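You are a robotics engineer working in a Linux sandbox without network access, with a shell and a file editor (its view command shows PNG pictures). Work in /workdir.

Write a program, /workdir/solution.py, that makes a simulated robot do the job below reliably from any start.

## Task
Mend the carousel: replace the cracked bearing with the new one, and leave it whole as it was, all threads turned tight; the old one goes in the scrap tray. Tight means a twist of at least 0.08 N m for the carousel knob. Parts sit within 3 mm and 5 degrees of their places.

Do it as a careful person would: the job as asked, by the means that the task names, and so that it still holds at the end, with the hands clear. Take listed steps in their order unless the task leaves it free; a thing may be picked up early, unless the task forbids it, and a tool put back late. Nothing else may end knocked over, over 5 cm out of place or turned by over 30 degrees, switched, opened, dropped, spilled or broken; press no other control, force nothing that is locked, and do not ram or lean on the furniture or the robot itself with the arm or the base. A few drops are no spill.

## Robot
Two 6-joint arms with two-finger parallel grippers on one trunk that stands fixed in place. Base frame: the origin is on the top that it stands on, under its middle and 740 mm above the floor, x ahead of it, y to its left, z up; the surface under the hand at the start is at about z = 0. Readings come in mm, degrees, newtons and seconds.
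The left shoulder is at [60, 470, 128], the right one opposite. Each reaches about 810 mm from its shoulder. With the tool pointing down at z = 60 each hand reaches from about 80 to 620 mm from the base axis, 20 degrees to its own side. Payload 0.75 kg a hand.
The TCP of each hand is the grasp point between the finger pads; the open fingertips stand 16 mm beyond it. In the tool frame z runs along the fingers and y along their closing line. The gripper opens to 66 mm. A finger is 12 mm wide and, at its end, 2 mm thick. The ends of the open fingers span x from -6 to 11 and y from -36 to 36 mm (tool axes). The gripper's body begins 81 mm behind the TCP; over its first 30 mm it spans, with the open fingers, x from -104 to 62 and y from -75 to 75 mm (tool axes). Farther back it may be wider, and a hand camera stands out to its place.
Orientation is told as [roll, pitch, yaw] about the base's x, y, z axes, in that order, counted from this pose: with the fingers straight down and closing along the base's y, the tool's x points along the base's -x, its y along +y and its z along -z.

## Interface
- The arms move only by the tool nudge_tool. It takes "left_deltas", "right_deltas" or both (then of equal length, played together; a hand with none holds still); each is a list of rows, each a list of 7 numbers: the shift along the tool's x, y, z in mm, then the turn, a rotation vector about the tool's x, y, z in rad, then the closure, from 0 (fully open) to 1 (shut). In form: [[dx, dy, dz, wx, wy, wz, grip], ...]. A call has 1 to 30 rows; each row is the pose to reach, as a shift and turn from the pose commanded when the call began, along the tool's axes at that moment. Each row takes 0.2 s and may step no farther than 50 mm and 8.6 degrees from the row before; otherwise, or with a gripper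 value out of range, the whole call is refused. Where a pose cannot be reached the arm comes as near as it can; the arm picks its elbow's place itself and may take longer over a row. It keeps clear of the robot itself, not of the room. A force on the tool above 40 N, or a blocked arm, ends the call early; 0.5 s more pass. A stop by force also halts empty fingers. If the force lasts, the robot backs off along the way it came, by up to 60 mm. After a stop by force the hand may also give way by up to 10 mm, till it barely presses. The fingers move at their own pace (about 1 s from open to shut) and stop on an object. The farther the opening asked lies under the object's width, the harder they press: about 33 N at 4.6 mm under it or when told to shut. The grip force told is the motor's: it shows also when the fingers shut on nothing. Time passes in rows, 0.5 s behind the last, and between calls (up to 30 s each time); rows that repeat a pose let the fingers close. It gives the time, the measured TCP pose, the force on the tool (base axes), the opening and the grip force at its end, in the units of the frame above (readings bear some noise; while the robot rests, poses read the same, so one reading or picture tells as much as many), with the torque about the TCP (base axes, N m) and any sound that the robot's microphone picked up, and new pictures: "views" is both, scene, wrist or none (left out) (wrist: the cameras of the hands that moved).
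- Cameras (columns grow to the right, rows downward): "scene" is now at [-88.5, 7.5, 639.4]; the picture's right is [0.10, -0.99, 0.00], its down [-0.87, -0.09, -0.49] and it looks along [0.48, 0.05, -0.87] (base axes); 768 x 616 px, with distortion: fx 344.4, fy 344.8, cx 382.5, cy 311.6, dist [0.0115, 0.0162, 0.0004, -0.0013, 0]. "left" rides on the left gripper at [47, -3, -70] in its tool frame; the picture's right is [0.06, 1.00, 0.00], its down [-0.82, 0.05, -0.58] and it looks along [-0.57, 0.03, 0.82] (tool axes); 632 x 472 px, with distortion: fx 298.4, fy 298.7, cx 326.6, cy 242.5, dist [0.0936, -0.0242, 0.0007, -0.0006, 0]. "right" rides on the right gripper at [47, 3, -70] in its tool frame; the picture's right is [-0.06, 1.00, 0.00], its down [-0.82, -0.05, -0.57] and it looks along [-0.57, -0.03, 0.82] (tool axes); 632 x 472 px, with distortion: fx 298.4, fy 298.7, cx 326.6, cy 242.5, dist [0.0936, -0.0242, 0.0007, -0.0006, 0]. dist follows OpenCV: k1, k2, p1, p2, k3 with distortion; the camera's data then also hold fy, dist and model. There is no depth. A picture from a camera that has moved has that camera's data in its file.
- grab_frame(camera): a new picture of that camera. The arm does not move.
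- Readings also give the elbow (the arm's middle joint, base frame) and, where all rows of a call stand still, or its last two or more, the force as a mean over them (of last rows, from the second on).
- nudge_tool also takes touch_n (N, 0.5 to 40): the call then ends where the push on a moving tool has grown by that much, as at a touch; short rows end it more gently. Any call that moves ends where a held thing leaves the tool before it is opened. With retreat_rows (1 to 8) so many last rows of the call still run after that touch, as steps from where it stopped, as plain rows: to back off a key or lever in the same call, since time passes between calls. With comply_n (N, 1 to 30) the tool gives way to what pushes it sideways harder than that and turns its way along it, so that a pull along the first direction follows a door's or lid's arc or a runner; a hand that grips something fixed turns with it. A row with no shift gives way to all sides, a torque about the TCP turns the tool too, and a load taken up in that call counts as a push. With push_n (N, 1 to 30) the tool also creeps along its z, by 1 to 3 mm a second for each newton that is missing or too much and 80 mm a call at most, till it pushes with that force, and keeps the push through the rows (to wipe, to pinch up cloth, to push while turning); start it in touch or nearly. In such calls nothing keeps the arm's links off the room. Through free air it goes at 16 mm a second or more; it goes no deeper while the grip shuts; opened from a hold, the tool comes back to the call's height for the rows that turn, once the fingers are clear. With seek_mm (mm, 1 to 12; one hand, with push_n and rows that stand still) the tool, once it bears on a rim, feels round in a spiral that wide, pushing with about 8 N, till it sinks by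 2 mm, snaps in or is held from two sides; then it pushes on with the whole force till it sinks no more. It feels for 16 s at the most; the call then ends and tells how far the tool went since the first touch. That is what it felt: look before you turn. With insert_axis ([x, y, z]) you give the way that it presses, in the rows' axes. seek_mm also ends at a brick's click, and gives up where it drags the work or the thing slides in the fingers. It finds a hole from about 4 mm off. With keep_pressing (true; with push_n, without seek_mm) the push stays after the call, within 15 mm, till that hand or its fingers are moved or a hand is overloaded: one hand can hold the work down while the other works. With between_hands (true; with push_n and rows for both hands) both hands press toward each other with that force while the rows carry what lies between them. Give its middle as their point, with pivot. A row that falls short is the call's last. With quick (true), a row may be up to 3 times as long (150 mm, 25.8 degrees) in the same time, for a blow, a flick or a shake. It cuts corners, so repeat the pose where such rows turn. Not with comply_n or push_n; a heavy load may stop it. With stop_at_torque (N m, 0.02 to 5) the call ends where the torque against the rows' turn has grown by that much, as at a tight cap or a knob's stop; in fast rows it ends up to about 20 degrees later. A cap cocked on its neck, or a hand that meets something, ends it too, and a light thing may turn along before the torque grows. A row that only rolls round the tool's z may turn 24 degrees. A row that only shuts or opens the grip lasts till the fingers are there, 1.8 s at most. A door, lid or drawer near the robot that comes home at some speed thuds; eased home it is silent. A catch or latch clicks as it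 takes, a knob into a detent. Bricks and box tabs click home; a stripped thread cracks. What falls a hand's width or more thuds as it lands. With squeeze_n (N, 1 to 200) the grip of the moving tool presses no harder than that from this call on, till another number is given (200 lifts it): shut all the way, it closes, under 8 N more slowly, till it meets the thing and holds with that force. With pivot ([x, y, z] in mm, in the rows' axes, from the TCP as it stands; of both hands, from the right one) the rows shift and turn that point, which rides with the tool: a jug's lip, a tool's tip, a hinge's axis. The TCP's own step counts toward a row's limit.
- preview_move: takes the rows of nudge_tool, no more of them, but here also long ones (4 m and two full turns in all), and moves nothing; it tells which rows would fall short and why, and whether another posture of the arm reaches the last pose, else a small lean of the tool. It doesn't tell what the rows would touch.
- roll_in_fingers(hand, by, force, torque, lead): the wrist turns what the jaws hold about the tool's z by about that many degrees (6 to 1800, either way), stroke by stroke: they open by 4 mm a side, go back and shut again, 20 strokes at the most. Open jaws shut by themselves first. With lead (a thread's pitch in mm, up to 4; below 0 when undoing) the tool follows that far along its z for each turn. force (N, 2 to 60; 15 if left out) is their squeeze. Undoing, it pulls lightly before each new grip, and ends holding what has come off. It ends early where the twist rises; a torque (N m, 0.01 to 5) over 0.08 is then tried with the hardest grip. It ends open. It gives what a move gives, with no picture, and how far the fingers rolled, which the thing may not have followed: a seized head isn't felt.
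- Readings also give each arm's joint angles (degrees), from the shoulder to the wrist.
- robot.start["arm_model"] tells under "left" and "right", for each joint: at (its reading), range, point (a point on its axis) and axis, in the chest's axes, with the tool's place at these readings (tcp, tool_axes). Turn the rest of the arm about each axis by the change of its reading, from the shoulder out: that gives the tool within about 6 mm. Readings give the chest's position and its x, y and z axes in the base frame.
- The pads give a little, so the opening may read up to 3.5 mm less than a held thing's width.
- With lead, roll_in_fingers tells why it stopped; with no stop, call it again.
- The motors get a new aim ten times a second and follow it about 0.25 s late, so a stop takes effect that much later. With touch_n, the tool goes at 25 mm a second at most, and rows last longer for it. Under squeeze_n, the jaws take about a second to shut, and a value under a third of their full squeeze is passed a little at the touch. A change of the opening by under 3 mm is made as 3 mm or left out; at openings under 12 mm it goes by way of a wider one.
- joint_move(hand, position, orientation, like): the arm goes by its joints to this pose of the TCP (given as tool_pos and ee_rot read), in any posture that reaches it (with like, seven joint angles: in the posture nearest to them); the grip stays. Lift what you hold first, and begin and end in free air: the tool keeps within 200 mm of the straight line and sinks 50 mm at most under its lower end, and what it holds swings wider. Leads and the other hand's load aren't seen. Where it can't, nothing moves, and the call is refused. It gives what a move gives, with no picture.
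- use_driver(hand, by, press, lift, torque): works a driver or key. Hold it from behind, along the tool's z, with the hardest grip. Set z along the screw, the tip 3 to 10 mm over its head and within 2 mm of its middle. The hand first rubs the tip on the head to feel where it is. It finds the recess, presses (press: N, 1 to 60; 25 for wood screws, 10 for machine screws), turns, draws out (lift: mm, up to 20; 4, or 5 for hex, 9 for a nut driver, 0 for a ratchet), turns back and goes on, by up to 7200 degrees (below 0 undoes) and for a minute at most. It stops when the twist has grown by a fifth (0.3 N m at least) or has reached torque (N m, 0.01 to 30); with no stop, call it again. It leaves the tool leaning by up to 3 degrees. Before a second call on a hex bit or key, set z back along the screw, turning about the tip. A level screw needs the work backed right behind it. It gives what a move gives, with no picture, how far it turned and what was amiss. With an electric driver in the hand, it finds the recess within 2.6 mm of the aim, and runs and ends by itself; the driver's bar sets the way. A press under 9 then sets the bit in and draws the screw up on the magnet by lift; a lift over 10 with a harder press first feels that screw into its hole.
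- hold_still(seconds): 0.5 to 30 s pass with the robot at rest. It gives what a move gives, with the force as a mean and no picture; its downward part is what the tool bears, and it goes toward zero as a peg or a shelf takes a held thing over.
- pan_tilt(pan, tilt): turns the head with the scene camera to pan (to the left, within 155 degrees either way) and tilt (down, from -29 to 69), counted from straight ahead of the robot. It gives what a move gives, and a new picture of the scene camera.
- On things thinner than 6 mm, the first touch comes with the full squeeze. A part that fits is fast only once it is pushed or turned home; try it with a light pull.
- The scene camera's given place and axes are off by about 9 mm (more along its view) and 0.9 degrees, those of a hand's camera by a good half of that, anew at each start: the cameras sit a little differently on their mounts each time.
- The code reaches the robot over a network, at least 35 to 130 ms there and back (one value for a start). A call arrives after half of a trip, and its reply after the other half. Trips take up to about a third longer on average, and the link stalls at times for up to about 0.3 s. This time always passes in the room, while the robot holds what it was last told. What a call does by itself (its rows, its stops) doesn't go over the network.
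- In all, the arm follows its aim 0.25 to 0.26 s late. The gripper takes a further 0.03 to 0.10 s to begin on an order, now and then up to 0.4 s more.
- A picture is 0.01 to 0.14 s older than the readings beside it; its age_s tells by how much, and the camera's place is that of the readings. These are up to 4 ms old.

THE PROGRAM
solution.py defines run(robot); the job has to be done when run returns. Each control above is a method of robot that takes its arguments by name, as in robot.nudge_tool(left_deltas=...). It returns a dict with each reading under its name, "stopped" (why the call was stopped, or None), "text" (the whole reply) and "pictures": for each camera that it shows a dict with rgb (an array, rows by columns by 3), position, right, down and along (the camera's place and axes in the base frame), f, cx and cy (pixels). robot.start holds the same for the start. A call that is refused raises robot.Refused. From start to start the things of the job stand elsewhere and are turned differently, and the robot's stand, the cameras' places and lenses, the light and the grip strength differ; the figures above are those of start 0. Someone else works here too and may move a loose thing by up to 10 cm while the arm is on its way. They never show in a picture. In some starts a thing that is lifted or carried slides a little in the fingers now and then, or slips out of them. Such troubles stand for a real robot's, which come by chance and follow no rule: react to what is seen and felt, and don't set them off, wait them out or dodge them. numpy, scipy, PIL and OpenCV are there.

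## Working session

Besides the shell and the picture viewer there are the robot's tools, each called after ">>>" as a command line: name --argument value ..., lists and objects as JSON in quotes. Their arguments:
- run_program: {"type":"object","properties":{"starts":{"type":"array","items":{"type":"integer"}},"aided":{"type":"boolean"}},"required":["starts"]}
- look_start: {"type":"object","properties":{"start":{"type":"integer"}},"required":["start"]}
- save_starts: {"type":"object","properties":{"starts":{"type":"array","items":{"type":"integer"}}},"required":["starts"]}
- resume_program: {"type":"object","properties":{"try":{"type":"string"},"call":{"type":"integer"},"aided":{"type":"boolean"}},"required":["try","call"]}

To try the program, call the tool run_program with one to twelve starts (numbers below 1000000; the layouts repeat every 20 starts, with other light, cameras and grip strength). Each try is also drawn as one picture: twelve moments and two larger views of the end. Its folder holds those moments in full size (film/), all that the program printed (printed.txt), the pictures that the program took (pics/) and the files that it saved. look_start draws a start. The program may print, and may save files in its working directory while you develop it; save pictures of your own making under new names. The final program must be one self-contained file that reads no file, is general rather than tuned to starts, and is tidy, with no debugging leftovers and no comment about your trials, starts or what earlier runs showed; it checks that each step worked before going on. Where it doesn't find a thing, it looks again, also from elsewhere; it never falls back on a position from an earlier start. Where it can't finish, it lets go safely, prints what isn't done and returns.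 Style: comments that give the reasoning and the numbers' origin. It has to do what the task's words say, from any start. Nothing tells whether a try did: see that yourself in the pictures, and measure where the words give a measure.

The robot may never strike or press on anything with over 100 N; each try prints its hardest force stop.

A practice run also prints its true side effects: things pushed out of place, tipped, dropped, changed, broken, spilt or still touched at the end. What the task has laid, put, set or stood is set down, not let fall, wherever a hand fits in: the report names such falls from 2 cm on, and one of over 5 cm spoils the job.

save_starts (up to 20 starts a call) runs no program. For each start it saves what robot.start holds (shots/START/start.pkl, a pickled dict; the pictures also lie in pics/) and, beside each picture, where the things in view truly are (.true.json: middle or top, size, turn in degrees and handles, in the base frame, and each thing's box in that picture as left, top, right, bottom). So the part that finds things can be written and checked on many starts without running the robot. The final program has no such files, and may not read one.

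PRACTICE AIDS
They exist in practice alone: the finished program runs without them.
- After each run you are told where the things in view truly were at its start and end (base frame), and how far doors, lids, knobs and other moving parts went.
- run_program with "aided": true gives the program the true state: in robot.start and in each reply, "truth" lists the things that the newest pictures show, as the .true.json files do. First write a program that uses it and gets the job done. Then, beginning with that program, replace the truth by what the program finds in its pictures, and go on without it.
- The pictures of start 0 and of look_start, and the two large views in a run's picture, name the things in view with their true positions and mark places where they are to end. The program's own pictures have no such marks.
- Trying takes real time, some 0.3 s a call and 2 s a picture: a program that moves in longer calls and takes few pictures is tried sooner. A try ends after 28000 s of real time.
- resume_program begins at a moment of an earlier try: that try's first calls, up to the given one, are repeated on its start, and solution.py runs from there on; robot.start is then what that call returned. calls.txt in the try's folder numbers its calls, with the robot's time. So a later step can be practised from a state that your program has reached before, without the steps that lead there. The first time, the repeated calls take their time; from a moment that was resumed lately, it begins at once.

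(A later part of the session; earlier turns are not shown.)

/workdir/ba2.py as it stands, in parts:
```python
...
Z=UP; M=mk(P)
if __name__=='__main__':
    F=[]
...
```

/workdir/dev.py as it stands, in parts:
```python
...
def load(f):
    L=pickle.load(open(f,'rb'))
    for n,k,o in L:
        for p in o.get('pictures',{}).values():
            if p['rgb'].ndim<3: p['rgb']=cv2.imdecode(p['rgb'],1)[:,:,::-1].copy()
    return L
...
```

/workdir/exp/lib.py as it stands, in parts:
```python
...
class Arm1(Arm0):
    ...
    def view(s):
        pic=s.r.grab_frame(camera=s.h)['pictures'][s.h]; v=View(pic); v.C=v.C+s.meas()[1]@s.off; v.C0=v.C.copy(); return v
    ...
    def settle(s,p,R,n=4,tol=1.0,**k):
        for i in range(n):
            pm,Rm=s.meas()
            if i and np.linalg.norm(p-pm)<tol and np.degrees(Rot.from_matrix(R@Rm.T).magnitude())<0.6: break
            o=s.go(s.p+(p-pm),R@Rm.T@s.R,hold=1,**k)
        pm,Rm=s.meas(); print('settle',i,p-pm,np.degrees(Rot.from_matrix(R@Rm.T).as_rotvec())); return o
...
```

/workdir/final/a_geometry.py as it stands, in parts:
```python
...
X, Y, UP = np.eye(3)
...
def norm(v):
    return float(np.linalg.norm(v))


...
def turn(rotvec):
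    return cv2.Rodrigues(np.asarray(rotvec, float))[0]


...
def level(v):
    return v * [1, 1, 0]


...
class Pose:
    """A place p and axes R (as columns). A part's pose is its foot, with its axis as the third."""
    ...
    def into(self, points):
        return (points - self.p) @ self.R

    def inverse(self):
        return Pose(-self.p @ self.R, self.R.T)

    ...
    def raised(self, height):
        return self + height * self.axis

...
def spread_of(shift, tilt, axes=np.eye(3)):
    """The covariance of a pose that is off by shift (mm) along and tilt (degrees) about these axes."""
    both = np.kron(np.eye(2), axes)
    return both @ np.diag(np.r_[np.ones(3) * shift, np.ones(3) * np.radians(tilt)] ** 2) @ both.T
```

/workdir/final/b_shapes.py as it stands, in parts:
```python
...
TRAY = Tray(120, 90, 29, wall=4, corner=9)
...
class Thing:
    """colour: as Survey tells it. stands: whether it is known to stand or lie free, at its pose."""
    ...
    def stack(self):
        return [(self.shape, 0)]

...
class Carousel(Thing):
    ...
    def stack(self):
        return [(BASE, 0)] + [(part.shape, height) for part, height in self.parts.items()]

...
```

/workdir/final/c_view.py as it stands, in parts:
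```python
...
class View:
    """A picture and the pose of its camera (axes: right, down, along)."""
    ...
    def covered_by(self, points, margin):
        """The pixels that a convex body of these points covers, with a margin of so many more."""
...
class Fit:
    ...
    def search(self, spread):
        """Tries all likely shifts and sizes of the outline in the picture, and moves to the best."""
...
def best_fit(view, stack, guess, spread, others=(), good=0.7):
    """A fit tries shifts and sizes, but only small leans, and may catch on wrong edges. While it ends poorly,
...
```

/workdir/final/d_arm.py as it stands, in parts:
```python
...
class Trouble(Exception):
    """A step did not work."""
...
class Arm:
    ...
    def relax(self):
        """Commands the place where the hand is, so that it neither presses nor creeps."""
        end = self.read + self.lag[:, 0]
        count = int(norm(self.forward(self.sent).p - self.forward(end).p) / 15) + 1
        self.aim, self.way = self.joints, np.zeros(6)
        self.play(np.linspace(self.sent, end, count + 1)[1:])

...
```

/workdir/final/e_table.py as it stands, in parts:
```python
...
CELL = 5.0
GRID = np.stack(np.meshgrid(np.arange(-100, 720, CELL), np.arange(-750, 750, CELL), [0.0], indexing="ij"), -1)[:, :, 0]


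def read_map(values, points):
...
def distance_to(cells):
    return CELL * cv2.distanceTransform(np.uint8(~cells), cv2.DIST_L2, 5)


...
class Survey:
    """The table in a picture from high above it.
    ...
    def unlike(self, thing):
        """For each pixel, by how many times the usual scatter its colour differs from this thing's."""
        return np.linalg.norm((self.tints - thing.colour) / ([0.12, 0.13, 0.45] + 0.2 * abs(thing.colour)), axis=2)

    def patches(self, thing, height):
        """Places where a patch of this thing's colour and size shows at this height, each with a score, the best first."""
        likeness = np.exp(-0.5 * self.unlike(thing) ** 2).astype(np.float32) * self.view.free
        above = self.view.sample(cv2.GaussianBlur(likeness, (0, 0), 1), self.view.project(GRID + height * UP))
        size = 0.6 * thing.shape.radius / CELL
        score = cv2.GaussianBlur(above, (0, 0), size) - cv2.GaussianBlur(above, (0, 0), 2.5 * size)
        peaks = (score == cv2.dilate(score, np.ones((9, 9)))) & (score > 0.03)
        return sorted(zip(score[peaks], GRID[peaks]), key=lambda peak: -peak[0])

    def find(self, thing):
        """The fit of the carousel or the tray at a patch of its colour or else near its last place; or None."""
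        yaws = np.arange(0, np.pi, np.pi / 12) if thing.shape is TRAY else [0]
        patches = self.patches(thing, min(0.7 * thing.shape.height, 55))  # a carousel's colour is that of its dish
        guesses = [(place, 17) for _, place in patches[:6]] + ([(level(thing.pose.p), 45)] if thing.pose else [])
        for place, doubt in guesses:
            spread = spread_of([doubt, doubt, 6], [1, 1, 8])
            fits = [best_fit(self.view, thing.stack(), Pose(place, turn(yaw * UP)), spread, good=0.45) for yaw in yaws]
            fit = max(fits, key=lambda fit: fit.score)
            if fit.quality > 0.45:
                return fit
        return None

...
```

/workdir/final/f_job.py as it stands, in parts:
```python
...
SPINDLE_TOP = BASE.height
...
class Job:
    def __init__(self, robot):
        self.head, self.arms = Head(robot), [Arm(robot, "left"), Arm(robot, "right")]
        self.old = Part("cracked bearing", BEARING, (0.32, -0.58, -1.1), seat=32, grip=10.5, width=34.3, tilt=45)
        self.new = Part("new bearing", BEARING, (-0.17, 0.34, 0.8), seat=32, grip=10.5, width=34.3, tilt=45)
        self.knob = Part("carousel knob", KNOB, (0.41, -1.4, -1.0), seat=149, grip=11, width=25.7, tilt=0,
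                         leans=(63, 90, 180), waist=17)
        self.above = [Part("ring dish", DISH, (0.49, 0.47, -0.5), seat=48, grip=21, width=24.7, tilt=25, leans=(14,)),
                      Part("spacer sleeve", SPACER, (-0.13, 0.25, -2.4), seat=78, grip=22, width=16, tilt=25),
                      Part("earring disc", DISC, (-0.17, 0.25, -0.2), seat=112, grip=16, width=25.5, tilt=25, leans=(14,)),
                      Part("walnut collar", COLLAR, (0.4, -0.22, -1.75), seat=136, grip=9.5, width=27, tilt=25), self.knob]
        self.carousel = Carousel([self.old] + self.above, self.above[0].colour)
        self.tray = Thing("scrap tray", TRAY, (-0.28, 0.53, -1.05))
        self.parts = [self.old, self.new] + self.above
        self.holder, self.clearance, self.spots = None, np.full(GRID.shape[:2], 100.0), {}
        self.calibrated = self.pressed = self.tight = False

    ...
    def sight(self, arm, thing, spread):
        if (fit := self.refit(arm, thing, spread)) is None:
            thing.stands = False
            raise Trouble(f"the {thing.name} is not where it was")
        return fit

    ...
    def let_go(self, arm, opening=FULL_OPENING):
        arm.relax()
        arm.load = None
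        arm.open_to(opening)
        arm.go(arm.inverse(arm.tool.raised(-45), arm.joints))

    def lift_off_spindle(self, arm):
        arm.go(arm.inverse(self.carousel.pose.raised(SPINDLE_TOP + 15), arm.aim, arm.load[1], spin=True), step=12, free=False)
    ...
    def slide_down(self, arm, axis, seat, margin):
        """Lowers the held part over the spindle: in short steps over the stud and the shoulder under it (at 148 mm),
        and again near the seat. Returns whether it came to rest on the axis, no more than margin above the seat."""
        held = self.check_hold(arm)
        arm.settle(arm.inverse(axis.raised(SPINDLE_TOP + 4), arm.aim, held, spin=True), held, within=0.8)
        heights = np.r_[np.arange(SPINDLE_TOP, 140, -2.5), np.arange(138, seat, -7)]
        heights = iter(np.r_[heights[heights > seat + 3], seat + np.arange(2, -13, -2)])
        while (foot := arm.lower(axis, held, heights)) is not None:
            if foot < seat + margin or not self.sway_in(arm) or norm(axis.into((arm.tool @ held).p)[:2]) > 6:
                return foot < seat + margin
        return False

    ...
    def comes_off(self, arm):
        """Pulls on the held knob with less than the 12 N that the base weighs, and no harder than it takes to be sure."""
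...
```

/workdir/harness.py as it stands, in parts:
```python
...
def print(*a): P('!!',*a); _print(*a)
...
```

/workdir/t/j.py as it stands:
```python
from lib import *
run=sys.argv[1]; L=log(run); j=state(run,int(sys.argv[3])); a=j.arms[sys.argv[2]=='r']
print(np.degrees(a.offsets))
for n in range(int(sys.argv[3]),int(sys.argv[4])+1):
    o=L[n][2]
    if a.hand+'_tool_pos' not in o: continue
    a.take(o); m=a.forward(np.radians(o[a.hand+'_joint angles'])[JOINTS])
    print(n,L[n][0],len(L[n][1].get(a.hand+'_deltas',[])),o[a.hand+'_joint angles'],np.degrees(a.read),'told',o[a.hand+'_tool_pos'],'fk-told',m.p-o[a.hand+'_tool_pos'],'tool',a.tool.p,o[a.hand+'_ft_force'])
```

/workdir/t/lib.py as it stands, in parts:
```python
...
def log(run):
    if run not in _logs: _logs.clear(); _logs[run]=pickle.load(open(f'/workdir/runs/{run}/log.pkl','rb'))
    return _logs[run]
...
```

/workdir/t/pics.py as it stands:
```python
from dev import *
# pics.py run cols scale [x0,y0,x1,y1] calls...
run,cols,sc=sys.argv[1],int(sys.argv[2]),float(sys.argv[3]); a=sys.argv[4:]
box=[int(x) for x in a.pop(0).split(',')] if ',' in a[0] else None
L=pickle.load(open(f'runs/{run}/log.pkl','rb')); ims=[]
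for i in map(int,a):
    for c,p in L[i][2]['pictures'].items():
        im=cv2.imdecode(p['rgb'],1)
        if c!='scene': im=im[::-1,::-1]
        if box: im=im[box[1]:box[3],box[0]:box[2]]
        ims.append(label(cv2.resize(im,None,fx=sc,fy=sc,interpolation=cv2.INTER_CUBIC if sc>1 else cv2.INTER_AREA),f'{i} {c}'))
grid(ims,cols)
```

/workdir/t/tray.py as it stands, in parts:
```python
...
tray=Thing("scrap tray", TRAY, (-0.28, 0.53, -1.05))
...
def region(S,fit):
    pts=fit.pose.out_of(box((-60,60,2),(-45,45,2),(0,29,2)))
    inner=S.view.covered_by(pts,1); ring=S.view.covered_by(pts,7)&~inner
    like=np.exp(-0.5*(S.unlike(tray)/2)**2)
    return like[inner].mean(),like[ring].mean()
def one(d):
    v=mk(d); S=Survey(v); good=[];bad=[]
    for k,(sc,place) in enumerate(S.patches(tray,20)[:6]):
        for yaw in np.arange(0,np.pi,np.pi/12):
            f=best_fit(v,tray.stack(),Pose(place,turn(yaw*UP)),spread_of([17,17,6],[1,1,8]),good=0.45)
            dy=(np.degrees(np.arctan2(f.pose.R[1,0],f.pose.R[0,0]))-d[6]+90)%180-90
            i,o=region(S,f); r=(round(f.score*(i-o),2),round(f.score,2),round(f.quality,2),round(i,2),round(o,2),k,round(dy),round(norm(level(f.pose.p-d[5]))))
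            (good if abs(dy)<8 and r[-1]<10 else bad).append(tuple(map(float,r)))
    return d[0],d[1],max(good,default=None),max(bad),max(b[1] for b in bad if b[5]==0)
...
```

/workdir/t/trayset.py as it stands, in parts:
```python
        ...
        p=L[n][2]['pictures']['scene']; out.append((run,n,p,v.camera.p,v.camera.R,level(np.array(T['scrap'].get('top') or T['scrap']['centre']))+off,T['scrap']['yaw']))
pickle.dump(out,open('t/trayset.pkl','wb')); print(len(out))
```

```bash
cd /workdir && python - <<'EOF'
s=open('t/tray.py').read()
s=s.replace("enumerate(S.patches(tray,20)[:6])","enumerate([p for p in S.patches(tray,20) if not (p[1][0]<170 and abs(p[1][1])>360)][:3])")
s=s.replace("(good if abs(dy)<8 and r[-1]<10 else bad).append(tuple(map(float,r)))","(good if abs(dy)<8 and r[-1]<10 else bad).append(tuple(round(float(x),2) for x in r))")
s=s.replace("like=np.exp(-0.5*(S.unlike(tray)/2)**2)","like=S.like").replace("good=[];bad=[]","good=[];bad=[]; S.like=S.unlike(tray)<float(sys.argv[1])")
s=s.replace("R[:14]","R[:7]")
open('t/tray.py','w').write(s)
EOF
./py t/tray.py 2.5; ./py t/tray.py 3
```

```text
029_start49 33 (0.41, 0.61, 0.64, 0.96, 0.29, 0.0, -3.0, 3.0) (0.29, 0.48, 0.5, 0.95, 0.34, 0.0, 10.0, 7.0) 0.53
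031_start69 589 (0.45, 0.65, 0.65, 0.86, 0.17, 0.0, 1.0, 3.0) (0.31, 0.48, 0.5, 0.85, 0.21, 0.0, 9.0, 4.0) 0.53
030_start55 663 (0.7, 0.83, 0.83, 0.84, 0.0, 0.0, 0.0, 2.0) (0.53, 0.77, 0.79, 0.8, 0.11, 0.0, 1.0, 10.0) 0.77
031_start65 34 (0.48, 0.53, 0.54, 0.92, 0.01, 0.0, 0.0, 3.0) (0.3, 0.54, 0.62, 0.76, 0.21, 0.0, -89.0, 14.0) 0.54
029_start49 1162 (0.41, 0.67, 0.68, 0.88, 0.26, 0.0, -1.0, 3.0) (0.19, 0.52, 0.61, 0.75, 0.39, 0.0, 90.0, 12.0) 0.52
026_start39 33 (0.53, 0.64, 0.65, 0.93, 0.1, 0.0, -1.0, 2.0) (0.3, 0.61, 0.77, 0.73, 0.23, 0.0, 90.0, 25.0) 0.61
031_start69 33 (0.53, 0.71, 0.71, 0.95, 0.2, 0.0, 0.0, 4.0) (0.28, 0.54, 0.63, 0.83, 0.31, 0.0, 90.0, 14.0) 0.54
min good [0.41, 0.53, 0.54, 0.8, 0.0] max good rank 0.0 max bad 0.53
026_start43 33 (0.0, 0.76, 0.81, 1.0, 1.0, 0.0, 0.0, 1.0) (0.17, 0.31, 0.42, 0.93, 0.4, 1.0, 29.0, 450.0) 0.47
030_start59 917 (0.04, 0.82, 0.9, 0.91, 0.86, 0.0, -1.0, 2.0) (0.16, 0.5, 0.6, 0.77, 0.45, 0.0, 90.0, 38.0) 0.5
031_start63 430 (0.07, 0.78, 0.8, 0.91, 0.83, 0.0, 0.0, 4.0) (0.18, 0.31, 0.45, 0.88, 0.31, 1.0, 16.0, 387.0) 0.45
031_start63 33 (0.05, 0.79, 0.85, 1.0, 0.94, 0.0, 0.0, 3.0) (0.14, 0.48, 0.56, 0.95, 0.65, 0.0, -89.0, 16.0) 0.5
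027_start23 33 (0.28, 0.86, 0.89, 1.0, 0.68, 0.0, 1.0, 5.0) (0.31, 0.67, 0.73, 0.94, 0.47, 0.0, -88.0, 15.0) 0.67
029_start49 1162 (0.1, 0.67, 0.68, 0.91, 0.76, 0.0, -1.0, 3.0) (0.12, 0.44, 0.5, 0.97, 0.71, 1.0, 90.0, 113.0) 0.52
029_start49 33 (0.11, 0.61, 0.64, 1.0, 0.82, 0.0, -3.0, 3.0) (0.12, 0.53, 0.62, 0.94, 0.72, 0.0, 90.0, 13.0) 0.53
min good [0.0, 0.53, 0.54, 0.87, 0.09] max good rank 0.0 max bad 0.39
```

```bash
cd /workdir && python - <<'EOF'
s=open('t/tray.py').read()
s=s.replace("S.like=S.unlike(tray)<float(sys.argv[1])","S.like=S.unlike(tray)<np.linalg.norm(S.tints/([0.12,0.13,0.45]+float(sys.argv[1])*abs(tray.colour)),axis=2)")
s=s.replace("if abs(dy)<8 and r[-1]<10","if abs(dy)<14 and r[-1]<12")
open('t/tray.py','w').write(s)
EOF
./py t/tray.py 0.2
```

```text
031_start65 34 (0.43, 0.53, 0.54, 0.82, 0.0, 0.0, 0.0, 3.0) (0.27, 0.54, 0.62, 0.68, 0.18, 0.0, -89.0, 14.0) 0.54
029_start49 33 (0.52, 0.61, 0.64, 0.88, 0.03, 0.0, -3.0, 3.0) (0.28, 0.53, 0.62, 0.74, 0.21, 0.0, 90.0, 13.0) 0.53
026_start39 33 (0.54, 0.64, 0.65, 0.86, 0.02, 0.0, -1.0, 2.0) (0.29, 0.61, 0.77, 0.68, 0.2, 0.0, 90.0, 25.0) 0.61
031_start69 589 (0.5, 0.65, 0.65, 0.77, 0.01, 0.0, 1.0, 3.0) (0.23, 0.53, 0.6, 0.64, 0.2, 0.0, -89.0, 14.0) 0.53
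029_start50 38 (0.55, 0.65, 0.67, 0.84, 0.0, 0.0, -3.0, 3.0) (0.27, 0.4, 0.5, 0.79, 0.13, 0.0, -16.0, 10.0) 0.5
028_start22 34 (0.51, 0.59, 0.59, 0.87, 0.0, 0.0, 0.0, 2.0) (0.22, 0.45, 0.47, 0.79, 0.29, 2.0, 44.0, 251.0) 0.39
024_start36 34 (0.77, 0.93, 0.94, 0.82, 0.0, 0.0, 0.0, 4.0) (0.47, 0.73, 0.75, 0.76, 0.12, 0.0, 0.0, 16.0) 0.73
min good [0.43, 0.53, 0.54, 0.66, 0.0] max good rank 0.0 max bad 0.47
```

```bash
cd /workdir && grep -n "" runs/031_start68/dev.txt | awk -F'[: ]' '$2>=630 && $2<=790' | grep -v "      go\|settle\|room" | cut -c1-210 | head -50
```

```text
447:635   lower 136.3 rel [  1.53  -1.53 136.34] at [253.48  52.55 136.3 ] aim [251.96  54.05 131.94] F [-0.6  2.   5.9]
448:639   sight l carousel q=0.78 [251.67  53.31   0.03] d [-0.91  0.12  0.08] lean [0.28 0.06] [([251.0, 53.0, 79.0], -87.0, 0, 639)]
449:639   height walnut collar True 136.2 q=0.72 [([251.0, 53.0, 142.0], -80.0, 0, 639)]
450:639 == put_on carousel knob t=991
453:642   sight l carousel q=0.85 [251.81  53.52  -0.06] d [ 0.14  0.21 -0.09] lean [ 0.42 -0.37] [([251.0, 53.0, 79.0], -87.0, 0, 642)]
454:645   sight l carousel q=0.71 [251.8   53.31  -0.03] d [-0.01 -0.21  0.03] lean [0.29 0.11] [([251.0, 53.0, 79.0], -87.0, 0, 645)]
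455:645 == pick_up carousel knob t=998
457:649   sight l carousel knob q=0.97 [  1.34 239.08  -0.44] d [-0.28  0.04 -0.06] lean [0.02 0.  ] [([0.0, 240.0, 13.0], -45.0, 0, 649)]
458:652   sight l carousel knob q=0.95 [  1.8  238.9   -0.12] d [ 0.46 -0.18  0.32] lean [-0.05  0.  ] [([0.0, 240.0, 13.0], -45.0, 0, 652)]
459:654   sight l carousel knob q=0.81 [  1.4  238.87   0.34] d [-0.4  -0.02  0.46] lean [-0.06  0.02] [([0.0, 240.0, 13.0], -45.0, 0, 654)]
462:659   hold carousel knob w 25.8 q [0.89 0.95] in [ 0.31 -0.    0.63] d [ 0.25  0.15 -0.25] -0.4 at [  2.67 238.57  20.71] [([1.0, 239.0, 33.0], -45.0, 0, 659)]
463:662 == start_thread t=1026
464:663   roll -150 False w 25.7 [254.26  53.9  195.76] twist -0.04 F [ 0.1  1.9 -0.7] [([253.0, 53.0, 185.0], 146.0, 0, 663)]
465:664   hold carousel knob w 25.7 q [0.89 0.91] in [0.56 0.15 0.38] d [ 0.3  -0.02  1.2 ] 0.3 at [253.77  53.43 173.28] [([253.0, 53.0, 185.0], 146.0, 1, 664)]
469:668   lower 159.4 rel [  0.83  -0.45 159.36] at [253.44  53.18 159.33] aim [252.6   53.62 155.27] F [ 1.7 -1.9  4.7]
472:670   sway True 2
478:675   lower 150.2 rel [  3.69  -0.81 150.24] at [256.26  52.8  150.19] aim [252.55  53.6  145.27] F [ 2.7 -3.3  5.7]
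479:676   roll 150 False w 25.8 [239.5   50.11 172.73] twist 0.09 F [-5.1 -0.6  6.7] [([238.0, 50.0, 162.0], -154.0, 1, 676)]
481:679   comes_off False 0.6
482:682 == tighten t=1057
485:686   sight l carousel q=0.71 [246.32  57.85   0.07] d [-5.48  4.54  0.09] lean [ 0.42 -0.51] [([245.0, 57.0, 79.0], -88.0, 0, 686)]
486:688   sight l carousel q=0.69 [246.85  57.83  -0.05] d [ 0.54 -0.02 -0.12] lean [ 0.33 -0.22] [([245.0, 57.0, 79.0], -88.0, 0, 688)]
487:690   sight l carousel q=0.56 [246.54  57.61   0.04] d [-0.32 -0.22  0.09] lean [ 0.29 -0.2 ] [([245.0, 57.0, 79.0], -88.0, 0, 690)]
489:699   roll -150 False w 49.8 [247.75  57.23 173.28] twist -0.02 F [ 0.  -1.4  1. ] [([242.0, 46.0, 161.0], -130.0, 0, 699)]
490:700   sight l carousel q=0.51 [246.58  56.7    0.49] d [ 0.04 -0.9   0.46] lean [0.08 0.36] [([245.0, 57.0, 79.0], -88.0, 0, 700)]
491:700   height carousel knob False 147.1 q=0.14 [([242.0, 46.0, 161.0], -130.0, 0, 700)]
492:700 !! Trouble: the knob is not on the spindle.
493:700 == clear_hands t=1090
494:709 == back_on_spindle carousel knob t=1106
496:711   sight l carousel q=0.70 [246.42  57.36  -0.08] d [-0.17  0.66 -0.57] lean [ 0.46 -0.51] [([245.0, 57.0, 79.0], -88.0, 0, 711)]
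497:711   height carousel knob False 151.6 q=0.26 [([242.0, 46.0, 161.0], -130.0, 0, 711)]
498:712   sight l carousel q=0.76 [246.33  57.41  -0.25] d [-0.08  0.05 -0.17] lean [ 0.55 -0.52] [([245.0, 57.0, 79.0], -88.0, 0, 712)]
499:714 == look_for carousel knob t=1118
500:715   places carousel knob [[355.0, 60.0, 0.0], [270.0, 50.0, 116.0]] [([242.0, 46.0, 161.0], -130.0, 0, 715)]
502:718   recog l carousel knob q=0.62 s=0.44 col=4.1 [312.9   61.28  12.86] at [355.  60.   0.] lean 91 [([242.0, 46.0, 161.0], -130.0, 0, 718)]
503:721   places carousel knob [[355.0, 60.0, 0.0], [270.0, 50.0, 116.0]] [([242.0, 46.0, 161.0], -130.0, 0, 721)]
505:724   recog l carousel knob q=0.85 s=0.82 col=3.7 [246.73  53.46 128.48] at [270.   50.  115.6] lean 63 [([241.0, 46.0, 161.0], -130.0, 2, 724)]
506:727   places carousel knob [[355.0, 45.0, 0.0], [275.0, 45.0, 116.0]] [([242.0, 46.0, 161.0], -131.0, 1, 727)]
508:730   recog l carousel knob q=0.62 s=0.34 col=4.5 [313.98  58.25  11.65] at [355.  45.   0.] lean 61 [([242.0, 46.0, 161.0], -131.0, 1, 730)]
509:733   places carousel knob [[345.0, 75.0, 0.0], [310.0, 65.0, 52.0], [265.0, 55.0, 116.0]] [([242.0, 46.0, 161.0], -131.0, 1, 733)]
511:736   recog l carousel knob q=0.67 s=0.49 col=4.5 [312.19  70.41  12.54] at [345.  75.   0.] lean 64 [([242.0, 46.0, 161.0], -131.0, 1, 736)]
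512:739   places carousel knob [[355.0, 55.0, 0.0], [270.0, 50.0, 116.0]] [([242.0, 46.0, 161.0], -131.0, 1, 739)]
514:742   recog l carousel knob q=0.72 s=0.69 col=3.8 [246.79  54.08 127.82] at [270.   50.  115.6] lean 63 [([241.0, 46.0, 161.0], -131.0, 3, 742)]
515:745   places carousel knob [[350.0, 65.0, 0.0], [270.0, 50.0, 116.0]] [([241.0, 46.0, 161.0], -131.0, 2, 745)]
517:748   recog l carousel knob q=0.28 s=0.17 col=4.2 [340.36  65.82  13.51] at [350.  65.   0.] lean 97 [([241.0, 46.0, 161.0], -131.0, 2, 748)]
518:751   places carousel knob [[615.0, 610.0, 0.0]] [([241.0, 46.0, 161.0], -131.0, 2, 751)]
520:754   recog l carousel knob q=0.46 s=0.40 col=7.9 [618.18 598.98  13.83] at [615. 610.   0.] lean 90 [([241.0, 46.0, 161.0], -131.0, 2, 754)]
521:757   places carousel knob [[315.0, -110.0, 4.0], [260.0, 5.0, 116.0]] [([241.0, 46.0, 161.0], -131.0, 2, 757)]
523:761   recog r carousel knob q=0.28 s=0.15 col=5.7 [ 312.03 -102.79   17.45] at [ 315. -110.    4.] lean 67 [([241.0, 46.0, 161.0], -131.0, 2, 761)]
524:765   places carousel knob [] [([241.0, 46.0, 161.0], -131.0, 2, 765)]
```

```bash
cd /workdir && sed -n 463,482p runs/031_start68/dev.txt | cut -c1-200; ./py t/j.py 031_start68 l 662 682 | cut -c1-200; ./py t/pics.py 031_start68 3 1 130,100,500,400 645 664 690 700 724 742; python - <<'EOF'
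import pickle
L=pickle.load(open('runs/031_start68/log.pkl','rb'))
for i in range(662,683):
    print(i,[(t['name'][:8],t['centre'],t['tilt']) for t in L[i][2].get('truth',[]) or [] if t['name'] in('carousel knob','marble carousel base','walnut collar')])
EOF
```

```text
662 == start_thread t=1026
663   roll -150 False w 25.7 [254.26  53.9  195.76] twist -0.04 F [ 0.1  1.9 -0.7] [([253.0, 53.0, 185.0], 146.0, 0, 663)]
664   hold carousel knob w 25.7 q [0.89 0.91] in [0.56 0.15 0.38] d [ 0.3  -0.02  1.2 ] 0.3 at [253.77  53.43 173.28] [([253.0, 53.0, 185.0], 146.0, 1, 664)]
666   settle 2 [-0.55  0.05  0.95] [-0.14 -0.15  0.  ] q [ 65.  20.  71.  -1.  89. 149.]
667       go [252.94  54.55 179.84] lag [ 0.74 -0.2   2.05] F [ 2.4 -4.8  4.1]
668       go [252.93  54.54 177.84] lag [ 0.85 -0.29  4.05] F [ 1.7 -1.9  4.7]
668   lower 159.4 rel [  0.83  -0.45 159.36] at [253.44  53.18 159.33] aim [252.6   53.62 155.27] F [ 1.7 -1.9  4.7]
669       go [265.39  60.66 176.47] lag [ 1.86 -0.15  2.1 ] F [-2.6  4.9 -2. ]
670       go [252.93  54.54 177.84] lag [ 3.35 -0.38 -1.88] F [ 4.2 -2.4 -2.6]
670   sway True 2
671       go [252.92  54.54 175.84] lag [ 3.37 -0.58 -0.28] F [ 3.8 -3.9  1.4]
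672       go [252.91  54.53 173.84] lag [ 3.58 -0.87  0.73] F [ 3.4 -3.4  0.6]
673       go [252.9   54.53 171.84] lag [ 3.49 -0.77  0.92] F [ 3.6 -5.   3.2]
674       go [252.89  54.53 169.84] lag [ 3.51 -0.67  2.93] F [ 4.  -4.   4.3]
675       go [252.88  54.52 167.84] lag [ 3.52 -0.66  4.92] F [ 2.7 -3.3  5.7]
675   lower 150.2 rel [  3.69  -0.81 150.24] at [256.26  52.8  150.19] aim [252.55  53.6  145.27] F [ 2.7 -3.3  5.7]
676   roll 150 False w 25.8 [239.5   50.11 172.73] twist 0.09 F [-5.1 -0.6  6.7] [([238.0, 50.0, 162.0], -154.0, 1, 676)]
678       go [239.65  49.35 177.26] lag [ 0.04  0.56 -4.14] F [-0.9  2.6 -6.6]
679   comes_off False 0.6
682 == tighten t=1057
[-0.49  0.02 -0.13  1.05  0.25  1.28]
662 nudge_tool 2 [65.5, 20.7, 0.0, 67.7, -1.1, 92.0, -1.3] [65.48 20.6  67.79 -1.11 91.94 -1.31] told [254.4, 52.9, 196.8] fk-told [-0.07 -0.27 -0.38] tool [254.47  53.4  197.26] [0.3, -0.5, 0.3]
663 nudge_tool 7 [65.5, 20.7, 0.0, 67.9, -1.1, 91.9, 148.0] [ 65.49  20.64  68.01  -1.16  91.88 148.  ] told [254.2, 53.4, 195.3] fk-told [-0.08 -0.45  0.08] tool [254.26  53.9  195.76] [0.1, 1.9, -0.
664 nudge_tool 1 [65.5, 20.7, 0.0, 67.9, -1.1, 92.0, 148.3] [ 65.51  20.6   68.04  -1.16  91.89 148.31] told [254.0, 53.5, 195.4] fk-told [-0.03 -0.23 -0.02] tool [254.06  54.   195.86] [-0.8, 0.8, -1
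665 nudge_tool 2 [65.5, 20.4, 0.0, 71.6, -0.8, 88.4, 149.0] [ 65.48  20.41  71.64  -0.74  88.4  149.05] told [252.6, 53.6, 178.1] fk-told [ 0.11 -0.08  0.3 ] tool [252.67  54.05 178.59] [1.7, -6.7, -0
666 nudge_tool 8 [65.3, 20.0, 0.0, 71.2, -0.6, 88.7, 148.8] [ 65.28  20.02  71.28  -0.57  88.66 148.74] told [253.5, 54.0, 183.1] fk-told [ 0.05 -0.13  0.59] tool [253.57  54.45 183.59] [1.7, -4.2, 0.
667 nudge_tool 2 [65.3, 19.8, 0.0, 71.9, -0.5, 87.8, 148.8] [ 65.26  19.72  72.06  -0.53  87.73 148.72] told [253.6, 53.9, 181.4] fk-told [-0.2  -0.55  0.22] tool [253.68  54.35 181.89] [2.4, -4.8, 4.
668 nudge_tool 2 [65.3, 19.7, 0.0, 72.0, -0.5, 87.7, 148.8] [ 65.23  19.69  72.11  -0.48  87.63 148.69] told [253.7, 53.8, 181.4] fk-told [-0.34 -0.35  0.5 ] tool [253.78  54.25 181.9 ] [1.7, -1.9, 4.
669 nudge_tool 4 [64.3, 20.4, 0.0, 71.6, -2.5, 88.3, 148.8] [ 64.27  20.41  71.66  -2.52  88.23 148.67] told [267.2, 60.0, 178.2] fk-told [-0.32 -0.1   0.37] tool [267.25  60.51 178.57] [-2.6, 4.9, -2
670 nudge_tool 4 [65.2, 20.4, 0.0, 72.1, -1.0, 87.4, 148.8] [ 65.19  20.35  72.23  -1.01  87.35 148.87] told [256.2, 53.7, 175.5] fk-told [ 0.01 -0.36  0.29] tool [256.28  54.16 175.96] [4.2, -2.4, -2
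671 nudge_tool 2 [65.2, 20.4, 0.0, 72.2, -0.9, 87.2, 148.8] [ 65.18  20.33  72.34  -0.96  87.18 148.86] told [256.2, 53.5, 175.1] fk-told [-0.17 -0.6   0.16] tool [256.29  53.96 175.57] [3.8, -3.9, 1.
672 nudge_tool 2 [65.2, 20.4, 0.0, 72.4, -0.9, 87.0, 148.8] [ 65.15  20.35  72.49  -0.91  86.91 148.83] told [256.4, 53.2, 174.1] fk-told [-0.39 -0.26  0.11] tool [256.49  53.66 174.57] [3.4, -3.4, 0.
673 nudge_tool 2 [65.2, 20.3, 0.0, 72.9, -0.9, 86.4, 148.8] [ 65.17  20.24  73.01  -0.94  86.37 148.76] told [256.3, 53.3, 172.3] fk-told [-0.24 -0.48  0.11] tool [256.39  53.76 172.77] [3.6, -5.0, 3.
674 nudge_tool 2 [65.2, 20.0, 0.0, 73.3, -0.9, 86.0, 148.8] [ 65.13  20.    73.39  -0.87  85.93 148.73] told [256.3, 53.4, 172.3] fk-told [-0.39 -0.26  0.43] tool [256.4   53.86 172.77] [4.0, -4.0, 4.
675 nudge_tool 2 [65.2, 20.0, 0.0, 73.3, -0.9, 85.9, 148.8] [ 65.17  19.96  73.45  -0.96  85.85 148.78] told [256.3, 53.4, 172.3] fk-told [-0.24 -0.58  0.43] tool [256.4   53.86 172.76] [2.7, -3.3, 5.
676 nudge_tool 28 [66.9, 19.5, 0.0, 74.2, 0.0, 85.9, -150.4] [  66.87   19.46   74.22   -0.     85.93 -150.39] told [239.4, 49.7, 172.2] fk-told [-0.18 -0.28 -0.23] tool [239.5   50.11 172.73] [-5.1, 
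677 nudge_tool 1 [66.9, 19.5, 0.0, 74.2, -0.1, 85.9, -150.2] [  66.89   19.42   74.28   -0.05   85.82 -150.16] told [239.4, 49.6, 172.2] fk-told [ 0.14 -0.05 -0.22] tool [239.5   50.01 172.72] [-1.7, 
678 nudge_tool 2 [66.9, 19.5, 0.0, 74.1, -0.1, 85.9, -149.7] [  66.88   19.45   74.16   -0.06   85.91 -149.78] told [239.6, 49.5, 172.6] fk-told [ 0.09 -0.3  -0.1 ] tool [239.7   49.91 173.12] [-0.9, 
679 nudge_tool 1 [66.9, 19.4, 0.0, 74.1, -0.1, 85.9, -149.5] [  66.9    19.36   74.25   -0.11   85.82 -149.45] told [239.6, 49.6, 172.8] fk-told [ 0.06 -0.33  0.5 ] tool [239.7   50.01 173.32] [-0.6, 
680 nudge_tool 1 [66.9, 19.5, 0.0, 74.1, -0.1, 85.9, -149.4] [  66.9    19.36   74.25   -0.11   85.82 -149.45] told [239.6, 49.6, 172.8] fk-told [ 0.09 -0.4  -0.3 ] tool [239.7   50.01 173.32] [-0.9, 
681 nudge_tool 1 [66.9, 19.5, 0.0, 74.1, -0.4, 86.1, -149.2] [  66.89   19.42   74.14   -0.37   86.02 -149.24] told [240.4, 50.2, 172.9] fk-told [-0.02  0.05 -0.4 ] tool [240.49  50.62 173.4 ] [-1.0, 
682 nudge_tool 4 [66.9, 19.5, 0.0, 65.2, -0.7, 94.6, -149.1] [  66.86   19.44   65.32   -0.75   94.58 -149.16] told [241.9, 50.6, 218.9] fk-told [-0.29 -0.57  0.18] tool [241.96  51.11 219.38] [-1.7, 
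662 [('walnut c', [251.0, 53.0, 142.0], 0), ('carousel', [253.0, 54.0, 187.0], 0), ('marble c', [251.0, 53.0, 79.0], 0)]
663 [('walnut c', [251.0, 53.0, 142.0], 0), ('carousel', [253.0, 53.0, 185.0], 0), ('marble c', [251.0, 53.0, 79.0], 0)]
664 [('walnut c', [251.0, 53.0, 142.0], 0), ('carousel', [253.0, 53.0, 185.0], 1), ('marble c', [251.0, 53.0, 79.0], 0)]
665 [('walnut c', [251.0, 53.0, 142.0], 0), ('carousel', [251.0, 53.0, 168.0], 0), ('marble c', [251.0, 53.0, 79.0], 0)]
666 [('walnut c', [246.0, 57.0, 142.0], 0), ('carousel', [252.0, 53.0, 173.0], 2), ('marble c', [246.0, 57.0, 79.0], 0)]
667 [('walnut c', [246.0, 57.0, 142.0], 0), ('carousel', [252.0, 53.0, 171.0], 2), ('marble c', [246.0, 57.0, 79.0], 0)]
668 [('walnut c', [246.0, 57.0, 142.0], 0), ('carousel', [252.0, 53.0, 171.0], 2), ('marble c', [246.0, 57.0, 79.0], 0)]
669 [('walnut c', [246.0, 57.0, 142.0], 0), ('carousel', [266.0, 60.0, 168.0], 2), ('marble c', [246.0, 57.0, 79.0], 0)]
670 [('walnut c', [246.0, 57.0, 142.0], 0), ('carousel', [255.0, 53.0, 165.0], 1), ('marble c', [246.0, 57.0, 79.0], 0)]
671 [('walnut c', [246.0, 57.0, 142.0], 0), ('carousel', [255.0, 53.0, 165.0], 1), ('marble c', [246.0, 57.0, 79.0], 0)]
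672 [('walnut c', [246.0, 57.0, 142.0], 0), ('carousel', [255.0, 53.0, 164.0], 2), ('marble c', [246.0, 57.0, 79.0], 0)]
673 [('walnut c', [246.0, 57.0, 142.0], 0), ('carousel', [255.0, 53.0, 162.0], 2), ('marble c', [246.0, 57.0, 79.0], 0)]
674 [('walnut c', [246.0, 57.0, 142.0], 0), ('carousel', [255.0, 53.0, 162.0], 2), ('marble c', [246.0, 57.0, 79.0], 0)]
675 [('walnut c', [246.0, 57.0, 142.0], 0), ('carousel', [255.0, 53.0, 162.0], 2), ('marble c', [246.0, 57.0, 79.0], 0)]
676 [('walnut c', [246.0, 57.0, 142.0], 0), ('carousel', [238.0, 50.0, 162.0], 1), ('marble c', [245.0, 57.0, 79.0], 0)]
677 [('walnut c', [246.0, 57.0, 142.0], 0), ('carousel', [239.0, 50.0, 162.0], 1), ('marble c', [245.0, 57.0, 79.0], 0)]
678 [('walnut c', [246.0, 57.0, 142.0], 0), ('carousel', [239.0, 49.0, 163.0], 1), ('marble c', [245.0, 57.0, 79.0], 0)]
679 [('walnut c', [246.0, 57.0, 142.0], 0), ('carousel', [239.0, 49.0, 163.0], 1), ('marble c', [245.0, 57.0, 79.0], 0)]
680 [('walnut c', [246.0, 57.0, 142.0], 0), ('carousel', [239.0, 49.0, 163.0], 1), ('marble c', [245.0, 57.0, 79.0], 0)]
681 [('walnut c', [245.0, 57.0, 142.0], 1), ('carousel', [238.0, 48.0, 161.0], 1), ('marble c', [245.0, 57.0, 79.0], 0)]
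682 [('walnut c', [245.0, 57.0, 142.0], 1), ('carousel', [238.0, 48.0, 161.0], 1), ('marble c', [245.0, 57.0, 79.0], 0)]
```

View /workdir/v/a.png

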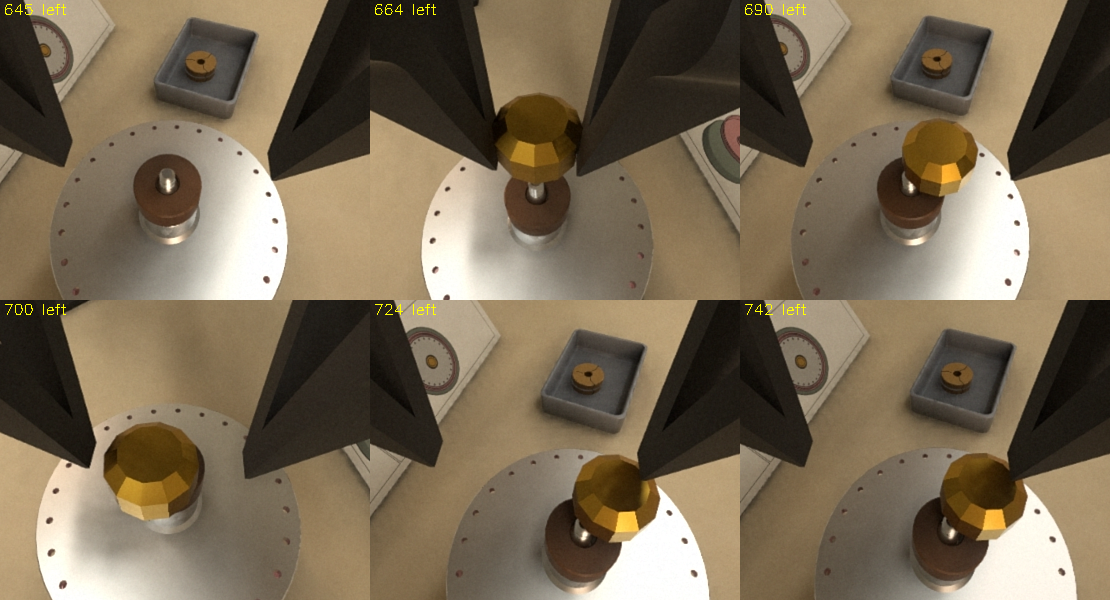

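```bash
cd /workdir && cat > t/under.py <<'EOF'
import sys,glob,pickle,re,numpy as np
np.set_printoptions(precision=1,suppress=True,linewidth=200)
U=[];drag=[]
for d in sorted(x for a in sys.argv[1:] for x in glob.glob(f'runs/{a}*')):
    L=pickle.load(open(d+'/log.pkl','rb')); lines=open(d+'/dev.txt').read().split('\n')
    for a,b in zip(lines,lines[1:]):
        if ' hold ' in a and ' settle ' in b and float(re.search(r' at \[([^\]]+)\]',a).group(1).split()[2])>160:
            n,k=int(b.split()[0]),int(b.split()[2]); h='left' if 'left_deltas' in L[n][1] else 'right'
            miss=float(re.search(r'\[([^\]]+)\]',b).group(1).split()[2])
            z=[L[i][2][h+'_tool_pos'][2]-L[n][2][h+'_tool_pos'][2]-miss for i in range(n-k+1,n+1)]
            base=[t['centre'][:2] for i in (n-k,n) for t in L[i][2]['truth'] if t['name']=='marble carousel base']
            mv=np.hypot(*np.subtract(*base)) if len(base)==2 else 0
            U.append((a.split()[3],k,z[0],min(z[1:],default=0),mv,d[5:],n))
for nm in sorted({u[0] for u in U}):
    z=np.array([u[2] for u in U if u[0]==nm]); z2=np.array([u[3] for u in U if u[0]==nm]); print(nm,len(z),'first',np.percentile(z,[0,5,25,50,75,100]),'later',np.percentile(z2,[0,5,50]),'calls',np.bincount([u[1] for u in U if u[0]==nm]))
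print([(u[0],round(u[2],1),round(u[4],1),u[5],u[6]) for u in U if u[4]>1.5])
EOF
python t/under.py 028 029 030 031
```

```text
bearing 33 first [-3.7 -3.5 -1.3 -0.2  0.4  1.9] later [-6.  -4.7 -0.8] calls [0 7 5 8 8 2 1 2]
collar 25 first [-2.7 -1.9 -1.  -0.2  0.2  2.4] later [-3.6 -3.3 -0.9] calls [0 8 2 7 3 3 0 2]
disc 26 first [-1.5 -1.4 -0.5 -0.2  0.4  1.1] later [-2.2 -2.1  0. ] calls [ 0 10  5  5  4  1  1]
dish 26 first [-1.9 -1.2 -0.8 -0.   0.6  2.1] later [-4.7 -3.1 -0.7] calls [0 7 5 5 3 3 2 1]
knob 33 first [-6.  -4.8 -3.  -1.6 -0.2  6. ] later [-4.  -3.5 -0.3] calls [ 0  5 12  5  6  3  1  1]
sleeve 26 first [-4.8 -3.7 -2.4 -0.6  0.   1. ] later [-3.5 -3.4 -0.8] calls [0 6 4 7 6 1 2]
[('knob', -6.0, np.float64(6.4), '031_start68', 666)]
```

```bash
cd /workdir && python - <<'EOF'
p='final/e_table.py'; s=open(p).read()
s=s.replace('''    return CELL * cv2.distanceTransform(np.uint8(~cells), cv2.DIST_L2, 5)''','''    return CELL * np.minimum(cv2.distanceTransform(np.uint8(~cells), cv2.DIST_L2, 5), cells.size)''')
s=s.replace('''indexing="ij"), -1)[:, :, 0]
''','''indexing="ij"), -1)[:, :, 0]
ARMS_FEET = (GRID[..., 0] < 170) & (abs(GRID[..., 1]) > 360)  # each has a box that looks much like the tray
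''')
s=s.replace("& (score > 0.03)\n","& (score > 0.03) & ~ARMS_FEET\n")
s=s.replace('''            fit = max(fits, key=lambda fit: fit.score)
''','''            fit = max(fits, key=lambda fit: fit.score * self.filling(fit, thing))
''')
s=s.replace('''    def find(self, thing):''','''    def filling(self, fit, thing):
        """By how much a fitted outline is fuller of this thing's colour than the table around it is."""
        outline, coloured = fit.outline()[0], np.uint8(self.tints @ thing.colour > thing.colour @ thing.colour / 2)
        within, wider = (self.view.covered_by(np.vstack([outline, level(outline)]), margin) for margin in (1, 7))
        return cv2.mean(coloured, np.uint8(within))[0] - cv2.mean(coloured, np.uint8(wider & ~within))[0]

    def find(self, thing):''')
open(p,'w').write(s)

p='final/f_job.py'; s=open(p).read()
s=s.replace('''        arm.settle(arm.inverse(axis.raised(SPINDLE_TOP + 4), arm.aim, held, spin=True), held, within=0.8)
        heights = np.r_[np.arange(SPINDLE_TOP, 140, -2.5),''','''        # A move may end 6 mm low, and a part that met the stud while the hand settles would drag the base along.
        arm.settle(arm.inverse(axis.raised(SPINDLE_TOP + 8), arm.aim, held, spin=True), held, within=0.8)
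        heights = np.r_[SPINDLE_TOP + 3.5, np.arange(SPINDLE_TOP, 140, -2.5),''')
s=s.replace('''            arm.relax()
            if not self.comes_off(arm):
                self.carousel.parts[self.knob]''','''            arm.relax()
            self.sight(arm, self.carousel, spread_of([4, 4, 1], 0.5))
            if norm(self.carousel.pose.into((arm.tool @ arm.load[1]).p)[:2]) > 7:  # beside the stud it is 11 mm off
                raise Trouble("the knob has missed the stud")
            if not self.comes_off(arm):
                self.carousel.parts[self.knob]''')
open(p,'w').write(s)
EOF
cat > t/tray.py <<'EOF'
from lib import *
from multiprocessing import Pool
D=pickle.load(open('t/trayset.pkl','rb'))
tray=Thing("scrap tray", TRAY, (-0.28, 0.53, -1.05))
def mk(d):
    run,n,p,cp,cR,pos,yaw=d; v=View(dict(p,rgb=cv2.imdecode(p['rgb'],1)[:,:,::-1].copy())); v.camera=Pose(cp,cR); return v
def one(d):
    v=mk(d); S=Survey(v); good=[];bad=[(0,)]
    for k,(sc,place) in enumerate(S.patches(tray,20)[:2]):
        for yaw in np.arange(0,np.pi,np.pi/12):
            f=best_fit(v,tray.stack(),Pose(place,turn(yaw*UP)),spread_of([17,17,6],[1,1,8]),good=0.45)
            dy=(np.degrees(np.arctan2(f.pose.R[1,0],f.pose.R[0,0]))-d[6]+90)%180-90
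            i=S.filling(f,tray); r=(f.score*i,f.score,f.quality,i,k,round(dy),round(norm(level(f.pose.p-d[5]))))
            (good if abs(dy)<14 and r[-1]<12 else bad).append(tuple(round(float(x),2) for x in r))
    return d[0],d[1],max(good,default=None),max(bad)
if __name__=='__main__':
    cv2.setNumThreads(1)
    R=Pool(4).map(one,D)
    R.sort(key=lambda r:(r[2][0] if r[2] else 0)/(r[3][0]+.01))
    for r in R[:6]: print(*r)
    print('min good',[min(r[2][i] for r in R if r[2]) for i in range(4)],'max good rank',max(r[2][4] for r in R if r[2]),'max bad',max(r[3][0] for r in R))
EOF
./py t/tray.py
```

```text
026_start43 33 (0.32, 0.76, 0.81, 0.43, 0.0, 0.0, 1.0) (0.25, 0.47, 0.5, 0.52, 0.0, 89.0, 17.0)
026_start39 706 (0.46, 0.67, 0.69, 0.68, 0.0, -2.0, 1.0) (0.33, 0.54, 0.74, 0.62, 0.0, -89.0, 16.0)
027_start23 33 (0.6, 0.86, 0.89, 0.69, 0.0, 1.0, 5.0) (0.41, 0.67, 0.73, 0.61, 0.0, -88.0, 15.0)
031_start63 33 (0.36, 0.78, 0.83, 0.47, 0.0, 0.0, 2.0) (0.24, 0.48, 0.56, 0.49, 0.0, -89.0, 16.0)
031_start65 34 (0.48, 0.53, 0.54, 0.91, 0.0, 0.0, 3.0) (0.31, 0.46, 0.52, 0.68, 0.0, 15.0, 18.0)
024_start36 34 (0.83, 0.93, 0.94, 0.89, 0.0, 0.0, 4.0) (0.52, 0.73, 0.75, 0.71, 0.0, 0.0, 16.0)
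min good [0.32, 0.53, 0.54, 0.43] max good rank 0.0 max bad 0.52
```

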